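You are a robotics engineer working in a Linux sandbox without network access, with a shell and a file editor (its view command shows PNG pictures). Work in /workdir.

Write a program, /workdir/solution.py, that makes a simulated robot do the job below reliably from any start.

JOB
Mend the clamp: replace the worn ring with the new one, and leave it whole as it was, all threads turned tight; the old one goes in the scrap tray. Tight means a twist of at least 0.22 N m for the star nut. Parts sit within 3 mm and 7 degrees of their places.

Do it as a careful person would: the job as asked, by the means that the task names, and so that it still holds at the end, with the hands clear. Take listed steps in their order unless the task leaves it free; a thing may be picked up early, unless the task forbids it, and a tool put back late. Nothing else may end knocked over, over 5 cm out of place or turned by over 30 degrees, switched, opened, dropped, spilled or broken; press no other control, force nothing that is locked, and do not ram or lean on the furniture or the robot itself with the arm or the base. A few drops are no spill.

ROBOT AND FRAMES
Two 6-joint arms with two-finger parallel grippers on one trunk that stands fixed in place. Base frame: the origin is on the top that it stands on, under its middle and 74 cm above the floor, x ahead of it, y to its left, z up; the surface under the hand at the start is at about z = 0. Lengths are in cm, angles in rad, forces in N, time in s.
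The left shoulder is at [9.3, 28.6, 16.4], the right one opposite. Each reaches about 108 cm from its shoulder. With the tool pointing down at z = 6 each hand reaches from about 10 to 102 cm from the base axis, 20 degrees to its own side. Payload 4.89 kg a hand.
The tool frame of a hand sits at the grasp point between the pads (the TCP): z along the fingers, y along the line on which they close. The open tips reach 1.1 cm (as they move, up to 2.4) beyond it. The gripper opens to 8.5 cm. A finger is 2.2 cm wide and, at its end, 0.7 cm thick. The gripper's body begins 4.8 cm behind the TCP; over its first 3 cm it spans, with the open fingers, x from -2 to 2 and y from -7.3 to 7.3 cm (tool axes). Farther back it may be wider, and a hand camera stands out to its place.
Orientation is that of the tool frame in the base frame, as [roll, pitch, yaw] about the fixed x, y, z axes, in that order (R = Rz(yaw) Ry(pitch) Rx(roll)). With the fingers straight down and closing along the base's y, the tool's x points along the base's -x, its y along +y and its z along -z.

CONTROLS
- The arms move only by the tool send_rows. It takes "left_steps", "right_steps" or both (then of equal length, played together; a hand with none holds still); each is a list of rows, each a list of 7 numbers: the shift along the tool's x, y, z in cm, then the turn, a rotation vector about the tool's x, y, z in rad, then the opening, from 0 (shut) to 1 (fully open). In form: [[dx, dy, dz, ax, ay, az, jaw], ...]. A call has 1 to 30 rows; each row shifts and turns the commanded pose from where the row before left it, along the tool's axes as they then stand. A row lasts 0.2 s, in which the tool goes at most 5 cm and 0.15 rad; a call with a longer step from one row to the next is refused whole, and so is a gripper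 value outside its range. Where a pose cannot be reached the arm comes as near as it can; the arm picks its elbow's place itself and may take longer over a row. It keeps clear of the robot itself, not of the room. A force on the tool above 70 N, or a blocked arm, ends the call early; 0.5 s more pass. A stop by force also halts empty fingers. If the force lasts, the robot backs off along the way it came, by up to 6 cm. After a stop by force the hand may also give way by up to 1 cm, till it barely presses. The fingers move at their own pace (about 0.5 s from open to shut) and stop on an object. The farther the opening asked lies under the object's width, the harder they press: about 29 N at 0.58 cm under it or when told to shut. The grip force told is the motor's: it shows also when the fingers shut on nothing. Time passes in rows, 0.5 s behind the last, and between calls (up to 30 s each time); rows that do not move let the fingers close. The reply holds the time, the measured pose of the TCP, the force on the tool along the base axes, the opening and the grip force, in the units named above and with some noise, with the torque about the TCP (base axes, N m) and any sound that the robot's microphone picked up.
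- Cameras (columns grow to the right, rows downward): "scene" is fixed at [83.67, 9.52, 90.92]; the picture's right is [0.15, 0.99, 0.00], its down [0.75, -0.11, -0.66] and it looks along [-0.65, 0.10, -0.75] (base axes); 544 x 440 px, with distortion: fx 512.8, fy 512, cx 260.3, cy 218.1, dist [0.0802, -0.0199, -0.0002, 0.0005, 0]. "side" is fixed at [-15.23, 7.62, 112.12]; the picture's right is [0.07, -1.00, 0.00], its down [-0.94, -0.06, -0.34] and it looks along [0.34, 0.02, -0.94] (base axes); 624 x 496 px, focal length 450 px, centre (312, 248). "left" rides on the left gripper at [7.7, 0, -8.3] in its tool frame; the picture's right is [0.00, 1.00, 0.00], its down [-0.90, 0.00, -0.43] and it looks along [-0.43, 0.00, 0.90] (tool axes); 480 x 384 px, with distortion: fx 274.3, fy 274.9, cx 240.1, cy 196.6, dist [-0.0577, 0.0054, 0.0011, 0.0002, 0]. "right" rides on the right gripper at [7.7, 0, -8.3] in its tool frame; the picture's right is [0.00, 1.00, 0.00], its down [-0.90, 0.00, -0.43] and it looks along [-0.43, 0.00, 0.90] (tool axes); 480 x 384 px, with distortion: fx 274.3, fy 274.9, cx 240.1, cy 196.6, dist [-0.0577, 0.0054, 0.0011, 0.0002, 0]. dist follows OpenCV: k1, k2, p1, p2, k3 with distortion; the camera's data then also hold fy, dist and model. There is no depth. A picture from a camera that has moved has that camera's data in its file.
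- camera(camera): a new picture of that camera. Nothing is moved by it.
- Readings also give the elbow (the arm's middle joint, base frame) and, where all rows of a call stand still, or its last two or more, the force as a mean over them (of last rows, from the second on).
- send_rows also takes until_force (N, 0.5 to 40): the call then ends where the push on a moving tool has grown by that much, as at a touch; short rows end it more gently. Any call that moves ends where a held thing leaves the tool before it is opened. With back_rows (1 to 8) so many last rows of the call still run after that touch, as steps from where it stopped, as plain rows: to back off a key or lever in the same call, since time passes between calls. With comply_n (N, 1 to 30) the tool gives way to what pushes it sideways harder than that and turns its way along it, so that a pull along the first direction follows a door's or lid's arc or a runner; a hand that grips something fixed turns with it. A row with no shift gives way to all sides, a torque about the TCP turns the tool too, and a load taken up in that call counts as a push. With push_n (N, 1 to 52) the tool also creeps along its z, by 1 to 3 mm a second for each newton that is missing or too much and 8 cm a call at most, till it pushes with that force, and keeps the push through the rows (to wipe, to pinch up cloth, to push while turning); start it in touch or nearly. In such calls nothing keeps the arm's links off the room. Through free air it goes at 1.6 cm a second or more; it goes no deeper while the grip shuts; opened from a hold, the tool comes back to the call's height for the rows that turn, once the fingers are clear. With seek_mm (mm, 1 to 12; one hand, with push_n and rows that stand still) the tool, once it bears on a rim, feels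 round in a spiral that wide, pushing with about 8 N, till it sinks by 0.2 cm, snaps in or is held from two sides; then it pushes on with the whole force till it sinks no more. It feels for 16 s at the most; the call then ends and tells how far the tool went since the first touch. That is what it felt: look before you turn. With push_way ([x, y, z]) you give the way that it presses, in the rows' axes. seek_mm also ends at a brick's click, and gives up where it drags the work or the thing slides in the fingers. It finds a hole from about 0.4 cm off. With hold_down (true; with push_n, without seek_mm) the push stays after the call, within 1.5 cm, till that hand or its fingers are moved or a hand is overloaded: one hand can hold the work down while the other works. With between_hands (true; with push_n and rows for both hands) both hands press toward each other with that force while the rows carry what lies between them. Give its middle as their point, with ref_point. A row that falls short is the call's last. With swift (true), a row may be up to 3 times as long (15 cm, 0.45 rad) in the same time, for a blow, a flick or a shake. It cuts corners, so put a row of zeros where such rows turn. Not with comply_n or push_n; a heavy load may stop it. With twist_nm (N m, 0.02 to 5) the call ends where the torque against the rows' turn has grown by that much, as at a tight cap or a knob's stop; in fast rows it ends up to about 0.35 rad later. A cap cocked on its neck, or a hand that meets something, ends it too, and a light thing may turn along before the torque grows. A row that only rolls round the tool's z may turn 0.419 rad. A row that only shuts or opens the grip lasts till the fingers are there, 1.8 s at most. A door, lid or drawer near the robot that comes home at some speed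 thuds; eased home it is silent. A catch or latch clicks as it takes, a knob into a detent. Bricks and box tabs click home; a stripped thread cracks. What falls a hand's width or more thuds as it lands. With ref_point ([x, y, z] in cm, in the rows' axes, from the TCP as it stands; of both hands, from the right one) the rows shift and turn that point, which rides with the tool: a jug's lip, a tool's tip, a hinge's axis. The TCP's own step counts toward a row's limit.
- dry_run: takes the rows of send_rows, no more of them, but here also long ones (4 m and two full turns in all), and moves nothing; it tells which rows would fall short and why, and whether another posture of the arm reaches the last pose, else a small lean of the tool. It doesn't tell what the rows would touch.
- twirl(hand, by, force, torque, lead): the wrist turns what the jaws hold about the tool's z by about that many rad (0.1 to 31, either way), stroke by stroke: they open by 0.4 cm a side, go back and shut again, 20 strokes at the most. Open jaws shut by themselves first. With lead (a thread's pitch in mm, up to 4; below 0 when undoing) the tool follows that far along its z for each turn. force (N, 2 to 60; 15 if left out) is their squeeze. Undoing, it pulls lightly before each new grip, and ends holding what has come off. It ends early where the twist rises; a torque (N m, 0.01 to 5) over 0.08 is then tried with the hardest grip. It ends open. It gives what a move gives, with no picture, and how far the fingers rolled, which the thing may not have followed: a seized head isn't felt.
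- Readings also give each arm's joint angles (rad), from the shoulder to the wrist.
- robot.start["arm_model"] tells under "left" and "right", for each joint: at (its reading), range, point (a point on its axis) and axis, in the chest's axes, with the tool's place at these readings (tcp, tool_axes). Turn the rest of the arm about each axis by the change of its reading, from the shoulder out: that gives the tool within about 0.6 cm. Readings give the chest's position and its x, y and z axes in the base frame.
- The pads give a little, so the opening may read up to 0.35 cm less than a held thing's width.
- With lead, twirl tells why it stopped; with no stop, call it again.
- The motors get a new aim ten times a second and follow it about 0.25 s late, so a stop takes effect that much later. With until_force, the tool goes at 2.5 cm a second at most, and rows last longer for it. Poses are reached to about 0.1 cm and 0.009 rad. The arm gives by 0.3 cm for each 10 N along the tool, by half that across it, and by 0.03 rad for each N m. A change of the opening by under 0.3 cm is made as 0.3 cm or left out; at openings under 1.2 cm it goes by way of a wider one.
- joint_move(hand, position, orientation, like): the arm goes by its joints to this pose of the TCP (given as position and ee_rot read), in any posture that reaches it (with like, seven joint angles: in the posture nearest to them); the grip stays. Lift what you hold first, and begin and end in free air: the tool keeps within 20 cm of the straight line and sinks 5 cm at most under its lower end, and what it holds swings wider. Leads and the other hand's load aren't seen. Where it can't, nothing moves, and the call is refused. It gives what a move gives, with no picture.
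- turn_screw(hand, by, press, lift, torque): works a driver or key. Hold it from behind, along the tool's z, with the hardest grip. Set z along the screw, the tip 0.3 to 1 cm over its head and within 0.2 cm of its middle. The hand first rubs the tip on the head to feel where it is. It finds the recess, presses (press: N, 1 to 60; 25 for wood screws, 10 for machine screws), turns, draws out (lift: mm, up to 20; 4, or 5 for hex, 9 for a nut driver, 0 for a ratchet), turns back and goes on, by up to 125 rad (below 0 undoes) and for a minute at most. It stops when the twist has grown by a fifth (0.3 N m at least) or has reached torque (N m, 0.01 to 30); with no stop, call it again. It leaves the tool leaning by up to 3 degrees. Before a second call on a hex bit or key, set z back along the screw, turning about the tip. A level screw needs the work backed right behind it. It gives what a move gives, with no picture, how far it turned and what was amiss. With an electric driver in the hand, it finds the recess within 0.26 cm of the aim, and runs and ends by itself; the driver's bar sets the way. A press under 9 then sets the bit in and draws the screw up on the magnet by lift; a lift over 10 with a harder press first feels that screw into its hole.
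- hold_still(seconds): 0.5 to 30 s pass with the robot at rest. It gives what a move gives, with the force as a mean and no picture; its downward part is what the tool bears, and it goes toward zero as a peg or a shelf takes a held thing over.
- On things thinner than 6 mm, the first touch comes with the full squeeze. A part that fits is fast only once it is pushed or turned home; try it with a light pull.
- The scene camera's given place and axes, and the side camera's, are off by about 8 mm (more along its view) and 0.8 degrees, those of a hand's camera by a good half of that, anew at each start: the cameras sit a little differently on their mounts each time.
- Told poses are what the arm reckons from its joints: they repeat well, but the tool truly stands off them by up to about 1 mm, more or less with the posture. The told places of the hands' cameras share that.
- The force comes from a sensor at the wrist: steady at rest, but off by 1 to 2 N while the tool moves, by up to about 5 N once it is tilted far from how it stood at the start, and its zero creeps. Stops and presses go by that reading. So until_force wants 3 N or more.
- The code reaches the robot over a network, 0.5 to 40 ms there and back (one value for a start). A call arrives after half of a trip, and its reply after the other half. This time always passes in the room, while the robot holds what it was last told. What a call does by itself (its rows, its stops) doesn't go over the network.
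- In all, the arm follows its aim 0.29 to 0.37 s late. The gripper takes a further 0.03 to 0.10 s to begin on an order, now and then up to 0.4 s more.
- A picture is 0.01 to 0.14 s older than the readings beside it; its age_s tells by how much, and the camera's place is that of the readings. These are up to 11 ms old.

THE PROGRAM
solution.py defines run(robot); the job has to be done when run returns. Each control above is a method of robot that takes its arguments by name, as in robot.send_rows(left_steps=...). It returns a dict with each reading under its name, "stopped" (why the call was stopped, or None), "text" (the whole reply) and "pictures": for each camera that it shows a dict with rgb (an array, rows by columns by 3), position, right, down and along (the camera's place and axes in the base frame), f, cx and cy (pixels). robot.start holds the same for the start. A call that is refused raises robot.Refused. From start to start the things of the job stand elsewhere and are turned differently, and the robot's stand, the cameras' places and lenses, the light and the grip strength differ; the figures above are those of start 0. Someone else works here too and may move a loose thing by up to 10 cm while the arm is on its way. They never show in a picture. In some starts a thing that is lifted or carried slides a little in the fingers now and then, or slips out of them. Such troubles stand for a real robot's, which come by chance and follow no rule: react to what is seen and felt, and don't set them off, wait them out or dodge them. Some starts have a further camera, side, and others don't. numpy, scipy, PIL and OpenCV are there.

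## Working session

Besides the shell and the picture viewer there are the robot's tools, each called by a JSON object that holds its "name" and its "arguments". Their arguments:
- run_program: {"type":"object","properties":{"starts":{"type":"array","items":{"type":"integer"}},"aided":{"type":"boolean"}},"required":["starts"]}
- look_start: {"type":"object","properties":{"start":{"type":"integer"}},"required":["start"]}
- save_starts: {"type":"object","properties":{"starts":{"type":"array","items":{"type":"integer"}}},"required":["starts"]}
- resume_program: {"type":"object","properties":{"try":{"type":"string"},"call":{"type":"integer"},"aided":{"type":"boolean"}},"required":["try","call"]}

Start 0 reads:
clock: 0.0
left_position: [55.56, 40.39, 36.7]
left_ee_rot: [3.142, -0.001, 3.141]
left_force: [0.0, 0.0, 0.0]
left_torque: [0.0, 0.0, 0.0]
left_width: 8.52
left_grip_force: 0.1
left_joint angles: [-0.241, -0.031, 0.0, 1.552, 1.517, 1.571, -0.241]
left_elbow: [4.81, 41.0, 58.9]
right_position: [55.03, -10.75, 32.68]
right_ee_rot: [3.141, 0.0, -3.141]
right_force: [0.0, 0.0, 0.0]
right_torque: [0.0, 0.0, 0.0]
right_width: 8.52
right_grip_force: 0.0
right_joint angles: [0.335, 0.175, 0.0, 1.431, 1.606, 1.571, 0.335]
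right_elbow: [12.79, -38.89, 58.3]
chest position: [0.0, -0.01, 16.4]
chest axes: [[1.0, 0.0, 0.0], [0.0, 1.0, 0.0], [0.0, 0.0, 1.0]]
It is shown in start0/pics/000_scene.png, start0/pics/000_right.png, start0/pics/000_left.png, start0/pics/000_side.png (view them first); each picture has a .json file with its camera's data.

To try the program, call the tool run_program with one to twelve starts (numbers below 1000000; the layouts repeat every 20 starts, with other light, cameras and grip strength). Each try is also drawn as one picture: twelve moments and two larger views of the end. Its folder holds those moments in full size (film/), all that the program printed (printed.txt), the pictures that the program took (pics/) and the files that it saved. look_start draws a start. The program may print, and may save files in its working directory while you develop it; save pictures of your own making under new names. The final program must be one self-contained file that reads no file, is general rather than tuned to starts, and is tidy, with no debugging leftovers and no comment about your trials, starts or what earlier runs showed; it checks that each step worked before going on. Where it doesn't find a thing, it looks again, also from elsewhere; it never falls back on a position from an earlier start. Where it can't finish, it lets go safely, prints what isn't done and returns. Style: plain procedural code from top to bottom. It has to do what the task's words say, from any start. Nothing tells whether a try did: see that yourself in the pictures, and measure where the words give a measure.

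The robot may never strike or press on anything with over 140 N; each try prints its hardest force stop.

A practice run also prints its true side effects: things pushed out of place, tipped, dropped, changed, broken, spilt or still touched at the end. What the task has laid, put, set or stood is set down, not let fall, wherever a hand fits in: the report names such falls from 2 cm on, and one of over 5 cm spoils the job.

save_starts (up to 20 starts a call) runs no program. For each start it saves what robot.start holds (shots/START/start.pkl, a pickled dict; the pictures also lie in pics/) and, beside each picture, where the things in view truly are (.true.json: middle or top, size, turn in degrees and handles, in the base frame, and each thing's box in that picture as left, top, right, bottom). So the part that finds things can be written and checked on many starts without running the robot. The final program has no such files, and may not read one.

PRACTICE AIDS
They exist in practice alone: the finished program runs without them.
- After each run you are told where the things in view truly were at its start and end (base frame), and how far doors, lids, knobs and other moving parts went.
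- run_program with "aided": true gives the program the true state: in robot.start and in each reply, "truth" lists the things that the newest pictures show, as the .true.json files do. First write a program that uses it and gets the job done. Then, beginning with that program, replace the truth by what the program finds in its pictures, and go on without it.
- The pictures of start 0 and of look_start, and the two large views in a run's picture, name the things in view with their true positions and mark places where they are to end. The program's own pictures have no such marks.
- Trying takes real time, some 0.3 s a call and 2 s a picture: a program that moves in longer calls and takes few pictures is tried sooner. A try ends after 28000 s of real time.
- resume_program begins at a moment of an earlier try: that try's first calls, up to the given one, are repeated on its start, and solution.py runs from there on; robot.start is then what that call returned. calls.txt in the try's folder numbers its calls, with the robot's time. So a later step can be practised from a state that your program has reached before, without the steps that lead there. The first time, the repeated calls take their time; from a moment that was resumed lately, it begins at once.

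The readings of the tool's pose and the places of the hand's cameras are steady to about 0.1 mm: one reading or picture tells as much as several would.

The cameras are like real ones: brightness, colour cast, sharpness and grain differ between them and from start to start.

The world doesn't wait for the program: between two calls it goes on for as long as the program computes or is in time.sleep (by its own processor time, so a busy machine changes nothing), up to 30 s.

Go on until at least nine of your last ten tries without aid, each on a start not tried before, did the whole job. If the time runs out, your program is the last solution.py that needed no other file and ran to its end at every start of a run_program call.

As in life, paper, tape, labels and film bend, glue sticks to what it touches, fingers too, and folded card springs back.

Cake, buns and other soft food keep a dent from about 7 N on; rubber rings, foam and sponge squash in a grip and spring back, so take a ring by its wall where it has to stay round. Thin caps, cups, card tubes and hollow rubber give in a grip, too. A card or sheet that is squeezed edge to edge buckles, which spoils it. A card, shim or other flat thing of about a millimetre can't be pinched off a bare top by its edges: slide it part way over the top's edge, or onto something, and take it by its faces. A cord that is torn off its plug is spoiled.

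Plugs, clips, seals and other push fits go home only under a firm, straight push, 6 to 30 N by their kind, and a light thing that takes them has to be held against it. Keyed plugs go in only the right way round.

```bash
cd /workdir; ls -laR . | head -50; cat start0/pics/*.json; nproc; free -g; python3 -V
```

```text
.:
total 16
drwxr-xr-x  4 agent agent 4096 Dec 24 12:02 .
drwxr-xr-x 22 root  root  4096 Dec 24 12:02 ..
drwxr-xr-x  2 agent agent 4096 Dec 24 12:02 pics
drwxr-xr-x  3 agent agent 4096 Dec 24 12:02 start0

./pics:
total 8
drwxr-xr-x 2 agent agent 4096 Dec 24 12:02 .
drwxr-xr-x 4 agent agent 4096 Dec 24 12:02 ..

./start0:
total 12
drwxr-xr-x 3 agent agent 4096 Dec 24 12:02 .
drwxr-xr-x 4 agent agent 4096 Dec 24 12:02 ..
drwxr-xr-x 2 agent agent 4096 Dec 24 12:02 pics

./start0/pics:
total 1296
drwxr-xr-x 2 agent agent   4096 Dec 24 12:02 .
drwxr-xr-x 3 agent agent   4096 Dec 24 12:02 ..
-rw-r--r-- 1 agent agent    272 Jan  1  1970 000_left.json
-rw-r--r-- 1 agent agent 216578 Jan  1  1970 000_left.png
-rw-r--r-- 1 agent agent    272 Jan  1  1970 000_right.json
-rw-r--r-- 1 agent agent 250729 Jan  1  1970 000_right.png
-rw-r--r-- 1 agent agent    271 Jan  1  1970 000_scene.json
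-rw-r--r-- 1 agent agent 368370 Jan  1  1970 000_scene.png
-rw-r--r-- 1 agent agent    196 Jan  1  1970 000_side.json
-rw-r--r-- 1 agent agent 460068 Jan  1  1970 000_side.png
{"position": [47.93, 40.43, 45.05], "right": [-0.0012, 1.0, -0.0011], "down": [0.9031, 0.0016, 0.4293], "along": [0.4293, -0.0005, -0.9031], "f": 274.3, "cx": 240.1, "cy": 196.6, "fy": 274.9, "dist": [-0.0577, 0.0054, 0.0011, 0.0002, 0], "model": "radial", "age_s": 0.018}{"position": [47.3, -10.74, 40.91], "right": [-0.0008, 1.0, -0.0007], "down": [0.9027, 0.0011, 0.4304], "along": [0.4304, -0.0003, -0.9027], "f": 274.3, "cx": 240.1, "cy": 196.6, "fy": 274.9, "dist": [-0.0577, 0.0054, 0.0011, 0.0002, 0], "model": "radial", "age_s": 0.024}{"position": [83.67, 9.52, 90.92], "right": [0.1496, 0.9887, 0.0], "down": [0.7463, -0.1129, -0.656], "along": [-0.6486, 0.0981, -0.7548], "f": 512.8, "cx": 260.3, "cy": 218.1, "fy": 512.0, "dist": [0.0802, -0.0199, -0.0002, 0.0005, 0], "model": "radial", "age_s": 0.033}{"position": [-15.23, 7.62, 112.12], "right": [0.0675, -0.9977, 0.0], "down": [-0.9375, -0.0634, -0.3423], "along": [0.3415, 0.0231, -0.9396], "f": 450.2, "cx": 312.0, "cy": 248.0, "age_s": 0.025}2
               total        used        free      shared  buff/cache   available
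Mem:               3           0           3           0           0           3
Swap:              0           0           0
Python 3.13.15
```

View /workdir/start0/pics/000_scene.png

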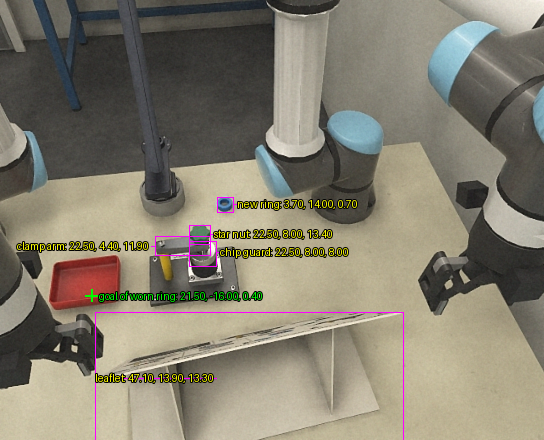

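View /workdir/start0/pics/000_right.png

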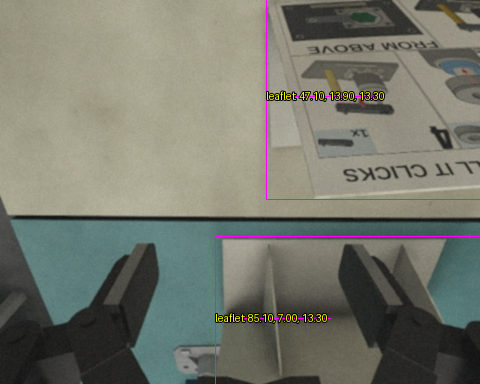

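View /workdir/start0/pics/000_left.png

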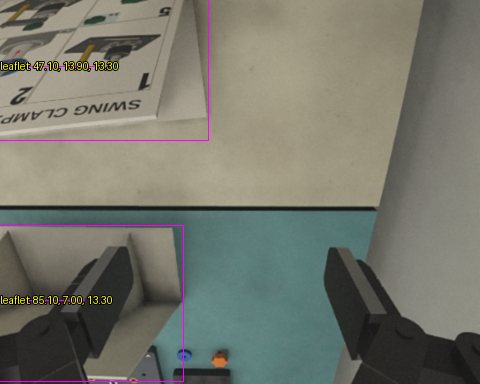

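View /workdir/start0/pics/000_side.png

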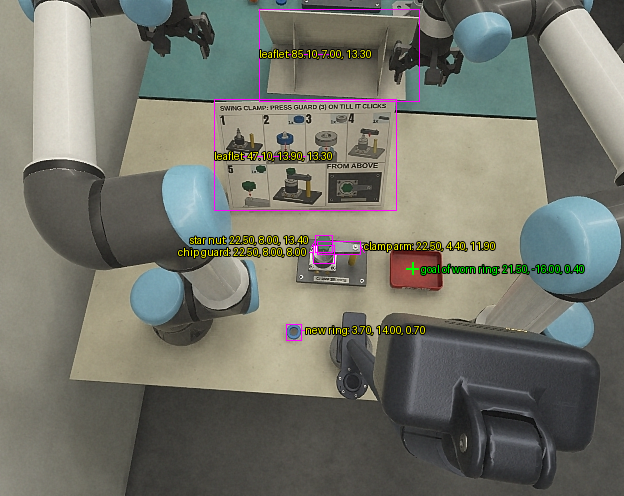

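{"name": "save_starts", "arguments": {"starts": [0,1,2,3,4,5,6,7,8,9,10,11,12,13,14,15,16,17,18,19]}}

```text
shots/0: start.pkl, pics/000_scene.true.json, pics/000_right.true.json, pics/000_left.true.json, pics/000_side.true.json
shots/1: start.pkl, pics/000_scene.true.json, pics/000_right.true.json, pics/000_left.true.json, pics/000_side.true.json
shots/2: start.pkl, pics/000_scene.true.json, pics/000_right.true.json, pics/000_left.true.json, pics/000_side.true.json
shots/3: start.pkl, pics/000_scene.true.json, pics/000_right.true.json, pics/000_left.true.json, pics/000_side.true.json
shots/4: start.pkl, pics/000_scene.true.json, pics/000_right.true.json, pics/000_left.true.json, pics/000_side.true.json
shots/5: start.pkl, pics/000_scene.true.json, pics/000_right.true.json, pics/000_left.true.json, pics/000_side.true.json
shots/6: start.pkl, pics/000_scene.true.json, pics/000_right.true.json, pics/000_left.true.json, pics/000_side.true.json
shots/7: start.pkl, pics/000_scene.true.json, pics/000_right.true.json, pics/000_left.true.json, pics/000_side.true.json
shots/8: start.pkl, pics/000_scene.true.json, pics/000_right.true.json, pics/000_left.true.json, pics/000_side.true.json
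shots/9: start.pkl, pics/000_scene.true.json, pics/000_right.true.json, pics/000_left.true.json, pics/000_side.true.json
shots/10: start.pkl, pics/000_scene.true.json, pics/000_right.true.json, pics/000_left.true.json, pics/000_side.true.json
shots/11: start.pkl, pics/000_scene.true.json, pics/000_right.true.json, pics/000_left.true.json, pics/000_side.true.json
shots/12: start.pkl, pics/000_scene.true.json, pics/000_right.true.json, pics/000_left.true.json, pics/000_side.true.json
shots/13: start.pkl, pics/000_scene.true.json, pics/000_right.true.json, pics/000_left.true.json, pics/000_side.true.json
shots/14: start.pkl, pics/000_scene.true.json, pics/000_right.true.json, pics/000_left.true.json, pics/000_side.true.json
shots/15: start.pkl, pics/000_scene.true.json, pics/000_right.true.json, pics/000_left.true.json, pics/000_side.true.json
shots/16: start.pkl, pics/000_scene.true.json, pics/000_right.true.json, pics/000_left.true.json, pics/000_side.true.json
shots/17: start.pkl, pics/000_scene.true.json, pics/000_right.true.json, pics/000_left.true.json, pics/000_side.true.json
shots/18: start.pkl, pics/000_scene.true.json, pics/000_right.true.json, pics/000_left.true.json, pics/000_side.true.json
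shots/19: start.pkl, pics/000_scene.true.json, pics/000_right.true.json, pics/000_left.true.json, pics/000_side.true.json
```

```bash
cd /workdir; ls -R shots | head -40; for f in shots/0/pics/*.true.json; do echo $f; cat $f; echo; done
```

```text
shots:
0
1
10
11
12
13
14
15
16
17
18
19
2
3
4
5
6
7
8
9

shots/0:
pics
start.pkl

shots/0/pics:
000_left.json
000_left.png
000_left.true.json
000_right.json
000_right.png
000_right.true.json
000_scene.json
000_scene.png
000_scene.true.json
000_side.json
000_side.png
000_side.true.json

shots/0/pics/000_left.true.json
{"time_s": 0.0, "things": [{"name": "new ring", "centre": [3.7, 14.0, 0.7], "size": [3.6, 3.6, 1.4], "yaw": -11.0, "tilt": 0, "foot_top_z": [0.0, 1.4]}, {"name": "clamp arm", "centre": [22.5, 4.4, 11.9], "size": [10.1, 2.6, 3.0], "yaw": -90.0, "tilt": 0, "foot_top_z": [10.4, 13.4]}, {"name": "chip guard", "centre": [22.5, 8.0, 8.0], "size": [5.2, 5.2, 1.9], "yaw": -90.0, "tilt": 0, "foot_top_z": [7.0, 8.9]}, {"name": "star nut", "centre": [22.5, 8.0, 13.4], "size": [3.7, 3.7, 2.4], "yaw": -90.0, "tilt": 0, "foot_top_z": [12.2, 14.6]}, {"name": "swing scrap", "top": [21.5, -16.0, 0.4], "size": [12.4, 9.4], "yaw": -90.0}, {"name": "leaflet", "centre": [47.1, 13.9, 13.3], "size": [42.0, 19.3, 26.5], "yaw": -85.0, "tilt": 0, "foot_top_z": [0.0, 26.5], "box": [-14, -11, 208, 140]}, {"name": "leaflet", "centre": [85.1, 7.0, 13.3], "size": [42.0, 19.3, 26.5], "yaw": 90.0, "tilt": 0, "foot_top_z": [0.0, 26.5], "box": [-14, 225, 183, 381]}]}
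shots/0/pics/000_right.true.json
{"time_s": 0.0, "things": [{"name": "new ring", "centre": [3.7, 14.0, 0.7], "size": [3.6, 3.6, 1.4], "yaw": -11.0, "tilt": 0, "foot_top_z": [0.0, 1.4]}, {"name": "clamp arm", "centre": [22.5, 4.4, 11.9], "size": [10.1, 2.6, 3.0], "yaw": -90.0, "tilt": 0, "foot_top_z": [10.4, 13.4]}, {"name": "chip guard", "centre": [22.5, 8.0, 8.0], "size": [5.2, 5.2, 1.9], "yaw": -90.0, "tilt": 0, "foot_top_z": [7.0, 8.9]}, {"name": "star nut", "centre": [22.5, 8.0, 13.4], "size": [3.7, 3.7, 2.4], "yaw": -90.0, "tilt": 0, "foot_top_z": [12.2, 14.6]}, {"name": "swing scrap", "top": [21.5, -16.0, 0.4], "size": [12.4, 9.4], "yaw": -90.0}, {"name": "leaflet", "centre": [47.1, 13.9, 13.3], "size": [42.0, 19.3, 26.5], "yaw": -85.0, "tilt": 0, "foot_top_z": [0.0, 26.5], "box": [266, -11, 495, 199]}, {"name": "leaflet", "centre": [85.1, 7.0, 13.3], "size": [42.0, 19.3, 26.5], "yaw": 90.0, "tilt": 0, "foot_top_z": [0.0, 26.5], "box": [215, 236, 495, 405]}]}
shots/0/pics/000_scene.true.json
{"time_s": 0.0, "things": [{"name": "new ring", "centre": [3.7, 14.0, 0.7], "size": [3.6, 3.6, 1.4], "yaw": -11.0, "tilt": 0, "foot_top_z": [0.0, 1.4], "box": [217, 197, 233, 212]}, {"name": "clamp arm", "centre": [22.5, 4.4, 11.9], "size": [10.1, 2.6, 3.0], "yaw": -90.0, "tilt": 0, "foot_top_z": [10.4, 13.4], "box": [155, 236, 210, 255]}, {"name": "chip guard", "centre": [22.5, 8.0, 8.0], "size": [5.2, 5.2, 1.9], "yaw": -90.0, "tilt": 0, "foot_top_z": [7.0, 8.9], "box": [189, 241, 216, 266]}, {"name": "star nut", "centre": [22.5, 8.0, 13.4], "size": [3.7, 3.7, 2.4], "yaw": -90.0, "tilt": 0, "foot_top_z": [12.2, 14.6], "box": [189, 225, 210, 244]}, {"name": "swing scrap", "top": [21.5, -16.0, 0.4], "size": [12.4, 9.4], "yaw": -90.0}, {"name": "leaflet", "centre": [47.1, 13.9, 13.3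], "size": [42.0, 19.3, 26.5], "yaw": -85.0, "tilt": 0, "foot_top_z": [0.0, 26.5], "box": [95, 312, 403, 448]}, {"name": "leaflet", "centre": [85.1, 7.0, 13.3], "size": [42.0, 19.3, 26.5], "yaw": 90.0, "tilt": 0, "foot_top_z": [0.0, 26.5]}]}
shots/0/pics/000_side.true.json
{"time_s": 0.0, "things": [{"name": "new ring", "centre": [3.7, 14.0, 0.7], "size": [3.6, 3.6, 1.4], "yaw": -11.0, "tilt": 0, "foot_top_z": [0.0, 1.4], "box": [286, 324, 301, 340]}, {"name": "clamp arm", "centre": [22.5, 4.4, 11.9], "size": [10.1, 2.6, 3.0], "yaw": -90.0, "tilt": 0, "foot_top_z": [10.4, 13.4], "box": [317, 241, 360, 254]}, {"name": "chip guard", "centre": [22.5, 8.0, 8.0], "size": [5.2, 5.2, 1.9], "yaw": -90.0, "tilt": 0, "foot_top_z": [7.0, 8.9], "box": [313, 245, 334, 263]}, {"name": "star nut", "centre": [22.5, 8.0, 13.4], "size": [3.7, 3.7, 2.4], "yaw": -90.0, "tilt": 0, "foot_top_z": [12.2, 14.6], "box": [315, 235, 332, 252]}, {"name": "swing scrap", "top": [21.5, -16.0, 0.4], "size": [12.4, 9.4], "yaw": -90.0}, {"name": "leaflet", "centre": [47.1, 13.9, 13.3], "size": [42.0, 19.3, 26.5], "yaw": -85.0, "tilt": 0, "foot_top_z": [0.0, 26.5], "box": [214, 99, 396, 210]}, {"name": "leaflet", "centre": [85.1, 7.0, 13.3], "size": [42.0, 19.3, 26.5], "yaw": 90.0, "tilt": 0, "foot_top_z": [0.0, 26.5], "box": [259, 9, 419, 101]}]}
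```

```bash
cd /workdir; cat > ls_truth.py <<'E'
import json,pickle
for s in range(20):
    t=json.load(open(f'shots/{s}/pics/000_scene.true.json'))['things']
    st=pickle.load(open(f'shots/{s}/start.pkl','rb'))
    print(s, 'L',st['left_position'],'R',st['right_position'], st['pictures']['scene']['position'], st['pictures']['side']['position'])
    print('   ', '; '.join(f"{x['name']} {x.get('centre',x.get('top'))} {x['size']} {x['yaw']}" for x in t))
st=pickle.load(open(f'shots/0/start.pkl','rb'))
for k,v in st.items():
    if k!='pictures': print(k,':',v)
print({k:(v if k!='rgb' else v.shape) for k,v in st['pictures']['left'].items()})
E
python3 ls_truth.py
```

```text
0 L [55.56, 40.39, 36.7] R [55.03, -10.75, 32.68] [83.67  9.52 90.92] [-15.23   7.62 112.12]
    new ring [3.7, 14.0, 0.7] [3.6, 3.6, 1.4] -11.0; clamp arm [22.5, 4.4, 11.9] [10.1, 2.6, 3.0] -90.0; chip guard [22.5, 8.0, 8.0] [5.2, 5.2, 1.9] -90.0; star nut [22.5, 8.0, 13.4] [3.7, 3.7, 2.4] -90.0; swing scrap [21.5, -16.0, 0.4] [12.4, 9.4] -90.0; leaflet [47.1, 13.9, 13.3] [42.0, 19.3, 26.5] -85.0; leaflet [85.1, 7.0, 13.3] [42.0, 19.3, 26.5] 90.0
1 L [55.98, 3.52, 36.34] R [44.84, -40.52, 35.05] [ 18.74 -85.48  64.09] [ -32.66 -126.4   117.74]
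    new ring [16.9, -0.5, 0.7] [3.6, 3.6, 1.4] 6.0; clamp arm [27.5, -5.6, 11.9] [10.1, 2.6, 3.0] -90.0; chip guard [27.5, -2.0, 8.0] [5.2, 5.2, 1.9] -90.0; star nut [27.5, -2.0, 13.4] [3.7, 3.7, 2.4] -90.0; swing scrap [26.5, -26.0, 0.4] [12.4, 9.4] -90.0; leaflet [52.0, -1.5, 13.3] [42.0, 19.3, 26.5] -86.0; scrap tray [26.5, -26.0, 1.5] [13.0, 10.0, 3.0] -90.0
2 L [46.99, 30.71, 42.05] R [46.37, -10.2, 36.36] [89.07  1.44 78.52] [  2.1    9.63 104.29]
    new ring [34.4, 29.4, 0.7] [3.6, 3.6, 1.4] 90.0; clamp arm [27.5, -0.6, 11.9] [10.1, 2.6, 3.0] -90.0; chip guard [27.5, 3.0, 8.0] [5.2, 5.2, 1.9] -90.0; star nut [27.5, 3.0, 13.4] [3.7, 3.7, 2.4] -90.0; swing scrap [26.5, -21.0, 0.4] [12.4, 9.4] -90.0; leaflet [56.1, 16.0, 13.3] [42.0, 19.3, 26.5] -97.0; scrap tray [26.5, -21.0, 1.5] [13.0, 10.0, 3.0] -90.0
3 L [50.78, 42.29, 35.46] R [47.37, -2.9, 41.15] [-22.53 -15.24  93.06] [-60.06 -38.92 153.52]
    new ring [13.7, 5.3, 0.7] [3.6, 3.6, 1.4] 59.0; clamp arm [27.5, 9.4, 11.9] [10.1, 2.6, 3.0] -90.0; chip guard [27.5, 13.0, 8.0] [5.2, 5.2, 1.9] -90.0; star nut [27.5, 13.0, 13.4] [3.7, 3.7, 2.4] -90.0; swing scrap [26.5, -11.0, 0.4] [12.4, 9.4] -90.0; leaflet [60.7, 14.9, 13.3] [42.0, 19.3, 26.5] -101.0
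4 L [52.47, 19.78, 35.75] R [44.78, -15.85, 42.73] [ 25.77 -73.63  60.82] [ -26.39 -129.65   96.44]
    new ring [21.9, 21.1, 0.7] [3.6, 3.6, 1.4] 135.0; clamp arm [27.5, -0.6, 11.9] [10.1, 2.6, 3.0] -90.0; chip guard [27.5, 3.0, 8.0] [5.2, 5.2, 1.9] -90.0; star nut [27.5, 3.0, 13.4] [3.7, 3.7, 2.4] -90.0; swing scrap [26.5, -21.0, 0.4] [12.4, 9.4] -90.0; leaflet [54.0, 1.7, 13.3] [42.0, 19.3, 26.5] -75.0
5 L [59.53, 19.62, 33.62] R [47.91, -29.04, 33.95] [106.3  -21.32 114.04] [ -6.46   3.   112.12]
    new ring [1.3, 10.0, 0.7] [3.6, 3.6, 1.4] 144.0; clamp arm [17.5, -0.6, 11.9] [10.1, 2.6, 3.0] -90.0; chip guard [17.5, 3.0, 8.0] [5.2, 5.2, 1.9] -90.0; star nut [17.5, 3.0, 13.4] [3.7, 3.7, 2.4] -90.0; swing scrap [16.5, -21.0, 0.4] [12.4, 9.4] -90.0; leaflet [49.3, 4.0, 13.3] [42.0, 19.3, 26.5] -95.0; leaflet [80.1, 2.0, 13.3] [42.0, 19.3, 26.5] 90.0
6 L [49.47, 42.37, 36.14] R [56.03, -4.0, 36.93] [81.22 10.02 85.9 ] [ -5.6    2.63 100.26]
    new ring [20.1, 32.8, 0.7] [3.6, 3.6, 1.4] -136.0; clamp arm [27.5, 9.4, 11.9] [10.1, 2.6, 3.0] -90.0; chip guard [27.5, 13.0, 8.0] [5.2, 5.2, 1.9] -90.0; star nut [27.5, 13.0, 13.4] [3.7, 3.7, 2.4] -90.0; swing scrap [26.5, -11.0, 0.4] [12.4, 9.4] -90.0; leaflet [48.8, 24.4, 13.3] [42.0, 19.3, 26.5] -89.0
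7 L [53.96, 15.4, 33.87] R [47.72, -36.04, 37.77] [  7.36 -76.51  64.78] [-27.35  35.79  62.5 ]
    new ring [34.9, 9.1, 0.7] [3.6, 3.6, 1.4] -111.0; clamp arm [27.5, -5.6, 11.9] [10.1, 2.6, 3.0] -90.0; chip guard [27.5, -2.0, 8.0] [5.2, 5.2, 1.9] -90.0; star nut [27.5, -2.0, 13.4] [3.7, 3.7, 2.4] -90.0; swing scrap [26.5, -26.0, 0.4] [12.4, 9.4] -90.0; leaflet [51.1, 3.1, 13.3] [42.0, 19.3, 26.5] -84.0; scrap tray [26.5, -26.0, 1.5] [13.0, 10.0, 3.0] -90.0
8 L [45.57, 32.76, 36.13] R [58.44, -20.12, 33.82] [ 93.94  35.93 119.93] [-22.11 -17.38 138.47]
    new ring [7.8, 10.3, 0.7] [3.6, 3.6, 1.4] 15.0; clamp arm [22.5, 4.4, 11.9] [10.1, 2.6, 3.0] -90.0; chip guard [22.5, 8.0, 8.0] [5.2, 5.2, 1.9] -90.0; star nut [22.5, 8.0, 13.4] [3.7, 3.7, 2.4] -90.0; swing scrap [21.5, -16.0, 0.4] [12.4, 9.4] -90.0; leaflet [52.2, 18.7, 13.3] [42.0, 19.3, 26.5] -85.0
9 L [51.1, 23.28, 39.65] R [51.57, -22.11, 38.0] [ 73.38 -14.73  89.87] [ -2.33   8.46 102.02]
    new ring [21.6, 17.2, 0.7] [3.6, 3.6, 1.4] 68.0; clamp arm [22.5, -0.6, 11.9] [10.1, 2.6, 3.0] -90.0; chip guard [22.5, 3.0, 8.0] [5.2, 5.2, 1.9] -90.0; star nut [22.5, 3.0, 13.4] [3.7, 3.7, 2.4] -90.0; swing scrap [21.5, -21.0, 0.4] [12.4, 9.4] -90.0; leaflet [53.4, 10.1, 13.3] [42.0, 19.3, 26.5] -84.0
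10 L [40.92, 44.32, 42.62] R [38.69, 2.35, 38.36] [-13.2  -25.71  90.87] [75.84 17.66 88.21]
    new ring [24.8, 25.2, 0.7] [3.6, 3.6, 1.4] 122.0; clamp arm [22.5, 9.4, 11.9] [10.1, 2.6, 3.0] -90.0; chip guard [22.5, 13.0, 8.0] [5.2, 5.2, 1.9] -90.0; star nut [22.5, 13.0, 13.4] [3.7, 3.7, 2.4] -90.0; swing scrap [21.5, -11.0, 0.4] [12.4, 9.4] -90.0; leaflet [50.5, -0.7, 13.3] [42.0, 19.3, 26.5] -104.0; scrap tray [21.5, -11.0, 1.5] [13.0, 10.0, 3.0] -90.0
11 L [50.55, 24.26, 36.03] R [53.19, -17.79, 34.01] [87.23  7.74 76.45] [-13.12  -4.18 131.16]
    new ring [30.1, 21.4, 0.7] [3.6, 3.6, 1.4] 139.0; clamp arm [27.5, -0.6, 11.9] [10.1, 2.6, 3.0] -90.0; chip guard [27.5, 3.0, 8.0] [5.2, 5.2, 1.9] -90.0; star nut [27.5, 3.0, 13.4] [3.7, 3.7, 2.4] -90.0; swing scrap [26.5, -21.0, 0.4] [12.4, 9.4] -90.0; leaflet [50.4, -9.9, 13.3] [42.0, 19.3, 26.5] -96.0; scrap tray [26.5, -21.0, 1.5] [13.0, 10.0, 3.0] -90.0
12 L [53.95, 34.76, 40.85] R [46.29, -10.74, 36.79] [ -25.19 -123.31  110.63] [87.68 28.5  82.57]
    new ring [35.5, 31.8, 0.7] [3.6, 3.6, 1.4] -170.0; clamp arm [27.5, -0.6, 11.9] [10.1, 2.6, 3.0] -90.0; chip guard [27.5, 3.0, 8.0] [5.2, 5.2, 1.9] -90.0; star nut [27.5, 3.0, 13.4] [3.7, 3.7, 2.4] -90.0; swing scrap [26.5, -21.0, 0.4] [12.4, 9.4] -90.0; leaflet [59.3, 7.8, 13.3] [42.0, 19.3, 26.5] -89.0; scrap tray [26.5, -21.0, 1.5] [13.0, 10.0, 3.0] -90.0
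13 L [52.95, 49.54, 32.53] R [56.1, -1.2, 36.09] [-9.6   1.45 83.29] [87.91 31.38 85.53]
    new ring [26.1, 31.7, 0.7] [3.6, 3.6, 1.4] 56.0; clamp arm [22.5, 4.4, 11.9] [10.1, 2.6, 3.0] -90.0; chip guard [22.5, 8.0, 8.0] [5.2, 5.2, 1.9] -90.0; star nut [22.5, 8.0, 13.4] [3.7, 3.7, 2.4] -90.0; swing scrap [21.5, -16.0, 0.4] [12.4, 9.4] -90.0; leaflet [47.7, 10.7, 13.3] [42.0, 19.3, 26.5] -78.0; leaflet [85.1, 7.0, 13.3] [42.0, 19.3, 26.5] 90.0
14 L [63.97, 47.0, 33.42] R [46.57, -9.33, 37.55] [-46.91 -31.29  72.26] [-101.79  -64.94  110.74]
    new ring [9.3, 16.5, 0.7] [3.6, 3.6, 1.4] -174.0; clamp arm [22.5, 4.4, 11.9] [10.1, 2.6, 3.0] -90.0; chip guard [22.5, 8.0, 8.0] [5.2, 5.2, 1.9] -90.0; star nut [22.5, 8.0, 13.4] [3.7, 3.7, 2.4] -90.0; swing scrap [21.5, -16.0, 0.4] [12.4, 9.4] -90.0; leaflet [48.8, 17.5, 13.3] [42.0, 19.3, 26.5] -105.0; scrap tray [21.5, -16.0, 1.5] [13.0, 10.0, 3.0] -90.0
15 L [42.59, 42.11, 40.7] R [46.92, -6.94, 42.31] [82.3  39.8  72.55] [-37.71 -38.77  72.63]
    new ring [6.8, 6.9, 0.7] [3.6, 3.6, 1.4] 162.0; clamp arm [22.5, 9.4, 11.9] [10.1, 2.6, 3.0] -90.0; chip guard [22.5, 13.0, 8.0] [5.2, 5.2, 1.9] -90.0; star nut [22.5, 13.0, 13.4] [3.7, 3.7, 2.4] -90.0; swing scrap [21.5, -11.0, 0.4] [12.4, 9.4] -90.0; leaflet [50.1, 5.7, 13.3] [42.0, 19.3, 26.5] -96.0
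16 L [55.52, 29.14, 33.05] R [53.39, -17.23, 38.78] [ 19.62 -73.66  70.72] [ -34.96 -124.12  111.67]
    new ring [13.2, 20.2, 0.7] [3.6, 3.6, 1.4] 5.0; clamp arm [27.5, -0.6, 11.9] [10.1, 2.6, 3.0] -90.0; chip guard [27.5, 3.0, 8.0] [5.2, 5.2, 1.9] -90.0; star nut [27.5, 3.0, 13.4] [3.7, 3.7, 2.4] -90.0; swing scrap [26.5, -21.0, 0.4] [12.4, 9.4] -90.0; leaflet [59.6, -5.9, 13.3] [42.0, 19.3, 26.5] -79.0
17 L [55.95, 3.25, 37.99] R [58.03, -52.05, 36.88] [-57.13  23.   119.37] [ 96.39 -22.33  83.34]
    new ring [9.9, 3.3, 0.7] [3.6, 3.6, 1.4] -12.0; clamp arm [27.5, -5.6, 11.9] [10.1, 2.6, 3.0] -90.0; chip guard [27.5, -2.0, 8.0] [5.2, 5.2, 1.9] -90.0; star nut [27.5, -2.0, 13.4] [3.7, 3.7, 2.4] -90.0; swing scrap [26.5, -26.0, 0.4] [12.4, 9.4] -90.0; leaflet [51.8, 7.2, 13.3] [42.0, 19.3, 26.5] -73.0
18 L [59.94, 47.91, 33.05] R [46.11, -11.22, 37.14] [96.21 40.63 77.9 ] [ -6.44 -73.64  47.84]
    new ring [13.3, 22.4, 0.7] [3.6, 3.6, 1.4] 54.0; clamp arm [22.5, 4.4, 11.9] [10.1, 2.6, 3.0] -90.0; chip guard [22.5, 8.0, 8.0] [5.2, 5.2, 1.9] -90.0; star nut [22.5, 8.0, 13.4] [3.7, 3.7, 2.4] -90.0; swing scrap [21.5, -16.0, 0.4] [12.4, 9.4] -90.0; leaflet [47.1, -4.8, 13.3] [42.0, 19.3, 26.5] -88.0; scrap tray [21.5, -16.0, 1.5] [13.0, 10.0, 3.0] -90.0
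19 L [51.2, 22.91, 37.43] R [54.51, -13.12, 36.1] [-28.83 -33.94  77.73] [109.44  17.39 100.97]
    new ring [15.7, 3.5, 0.7] [3.6, 3.6, 1.4] -5.0; clamp arm [27.5, 4.4, 11.9] [10.1, 2.6, 3.0] -90.0; chip guard [27.5, 8.0, 8.0] [5.2, 5.2, 1.9] -90.0; star nut [27.5, 8.0, 13.4] [3.7, 3.7, 2.4] -90.0; swing scrap [26.5, -16.0, 0.4] [12.4, 9.4] -90.0; leaflet [57.7, 4.0, 13.3] [42.0, 19.3, 26.5] -102.0
stopped : None
text : clock: 0.0
left_position: [55.56, 40.39, 36.7]
left_ee_rot: [3.142, -0.001, 3.141]
left_force: [0.0, 0.0, 0.0]
left_torque: [0.0, 0.0, 0.0]
left_width: 8.52
left_grip_force: 0.1
left_joint angles: [-0.241, -0.031, 0.0, 1.552, 1.517, 1.571, -0.241]
left_elbow: [4.81, 41.0, 58.9]
right_position: [55.03, -10.75, 32.68]
right_ee_rot: [3.141, 0.0, -3.141]
right_force: [0.0, 0.0, 0.0]
right_torque: [0.0, 0.0, 0.0]
right_width: 8.52
right_grip_force: 0.0
right_joint angles: [0.335, 0.175, 0.0, 1.431, 1.606, 1.571, 0.335]
right_elbow: [12.79, -38.89, 58.3]
chest position: [0.0, -0.01, 16.4]
chest axes: [[1.0, 0.0, 0.0], [0.0, 1.0, 0.0], [0.0, 0.0, 1.0]]
clock : 0.0
left_position : [55.56, 40.39, 36.7]
left_ee_rot : [3.142, -0.001, 3.141]
left_force : [0.0, 0.0, 0.0]
left_torque : [0.0, 0.0, 0.0]
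left_width : 8.52
left_grip_force : 0.1
left_joint angles : [-0.241, -0.031, 0.0, 1.552, 1.517, 1.571, -0.241]
left_elbow : [4.81, 41.0, 58.9]
right_position : [55.03, -10.75, 32.68]
right_ee_rot : [3.141, 0.0, -3.141]
right_force : [0.0, 0.0, 0.0]
right_torque : [0.0, 0.0, 0.0]
right_width : 8.52
right_grip_force : 0.0
right_joint angles : [0.335, 0.175, 0.0, 1.431, 1.606, 1.571, 0.335]
right_elbow : [12.79, -38.89, 58.3]
chest position : [0.0, -0.01, 16.4]
chest axes : [[1.0, 0.0, 0.0], [0.0, 1.0, 0.0], [0.0, 0.0, 1.0]]
arm_model : {'left': {'at': [-0.2412, -0.03211, 0.0, 1.5509, 1.51756, 1.57097, -0.24086], 'range': [[-2.96706, 2.96706], [-1.65806, 1.95477], [0.0, 0.0], [0.03491, 2.86234], [-1.15192, 4.76475], [-2.96706, 2.96706], [-3.05433, 3.05433]], 'point': [[6.0, 42.0, 0.0], [9.3, 28.6, 0.0], [9.3, 28.6, 0.0], [4.84, 40.99, 42.48], [42.86, 50.34, 44.52], [45.89, 38.01, 44.52], [55.59, 40.4, 34.51]], 'axis': [[0.0, 0.0, -1.0], [-0.2388, 0.9711, 0.0], [0.0, 0.0, 0.0], [-0.2388, 0.9711, 0.0], [0.2388, -0.9711, 0.0], [0.9711, 0.2388, -0.0012], [0.0012, 0.0002, 1.0]], 'slides': [False, False, False, False, False, False, False], 'tcp': [55.57, 40.39, 20.3], 'tool_axes': [[-1.0, -0.0002, 0.0012], [-0.0002, 1.0, -0.0002], [-0.0012, -0.0002, -1.0]]}, 'right': {'at': [0.33458, 0.17506, 0.0, 1.431, 1.60623, 1.57045, 0.33441], 'range': [[-2.96706, 2.96706], [-1.65806, 1.95477], [0.0, 0.0], [0.03491, 2.86234], [-1.15192, 4.76475], [-2.96706, 2.96706], [-3.05433, 3.05433]], 'point': [[6.0, -42.0, 0.0], [1.47, -28.97, 0.0], [1.47, -28.97, 0.0], [12.76, -38.91, 41.85], [49.77, -26.04, 40.47], [45.6, -14.05, 40.47], [55.04, -10.76, 30.48]], 'axis': [[0.0, 0.0, 1.0], [-0.3284, 0.9445, 0.0], [0.0, 0.0, 0.0], [-0.3284, 0.9445, 0.0], [0.3284, -0.9445, 0.0], [-0.9445, -0.3284, -0.0002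], [0.0001, 0.0004, -1.0]], 'slides': [False, False, False, False, False, False, False], 'tcp': [55.04, -10.75, 16.27], 'tool_axes': [[-1.0, -0.0001, -0.0001], [-0.0001, 1.0, 0.0004], [0.0001, 0.0004, -1.0]]}}
{'position': array([47.93, 40.43, 45.05]), 'right': array([-0.0012,  1.    , -0.0011]), 'down': array([0.9031, 0.0016, 0.4293]), 'along': array([ 4.293e-01, -5.000e-04, -9.031e-01]), 'f': 274.3, 'cx': 240.1, 'cy': 196.6, 'fy': 274.9, 'dist': array([-0.0577,  0.0054,  0.0011,  0.0002,  0.    ]), 'model': 'radial', 'age_s': 0.018, 'rgb': (384, 480, 3)}
```

```bash
cd /workdir; mkdir -p v; python3 -c "
from PIL import Image
for cam in ['scene','side']:
  for k in range(2):
    ims=[Image.open(f'shots/{s}/pics/000_{cam}.png') for s in range(k*10,k*10+10)]
    W=Image.new('RGB',(4*500,3*400))
    for i,im in enumerate(ims): W.paste(im.resize((500,400)),((i%4)*500,(i//4)*400))
    W.save(f'v/m_{cam}{k}.png')
im=Image.open('shots/0/pics/000_side.png').crop((200,90,460,350)).resize((1300,1300),Image.LANCZOS).save('v/a.png')
"
```

```text
(no output)
```

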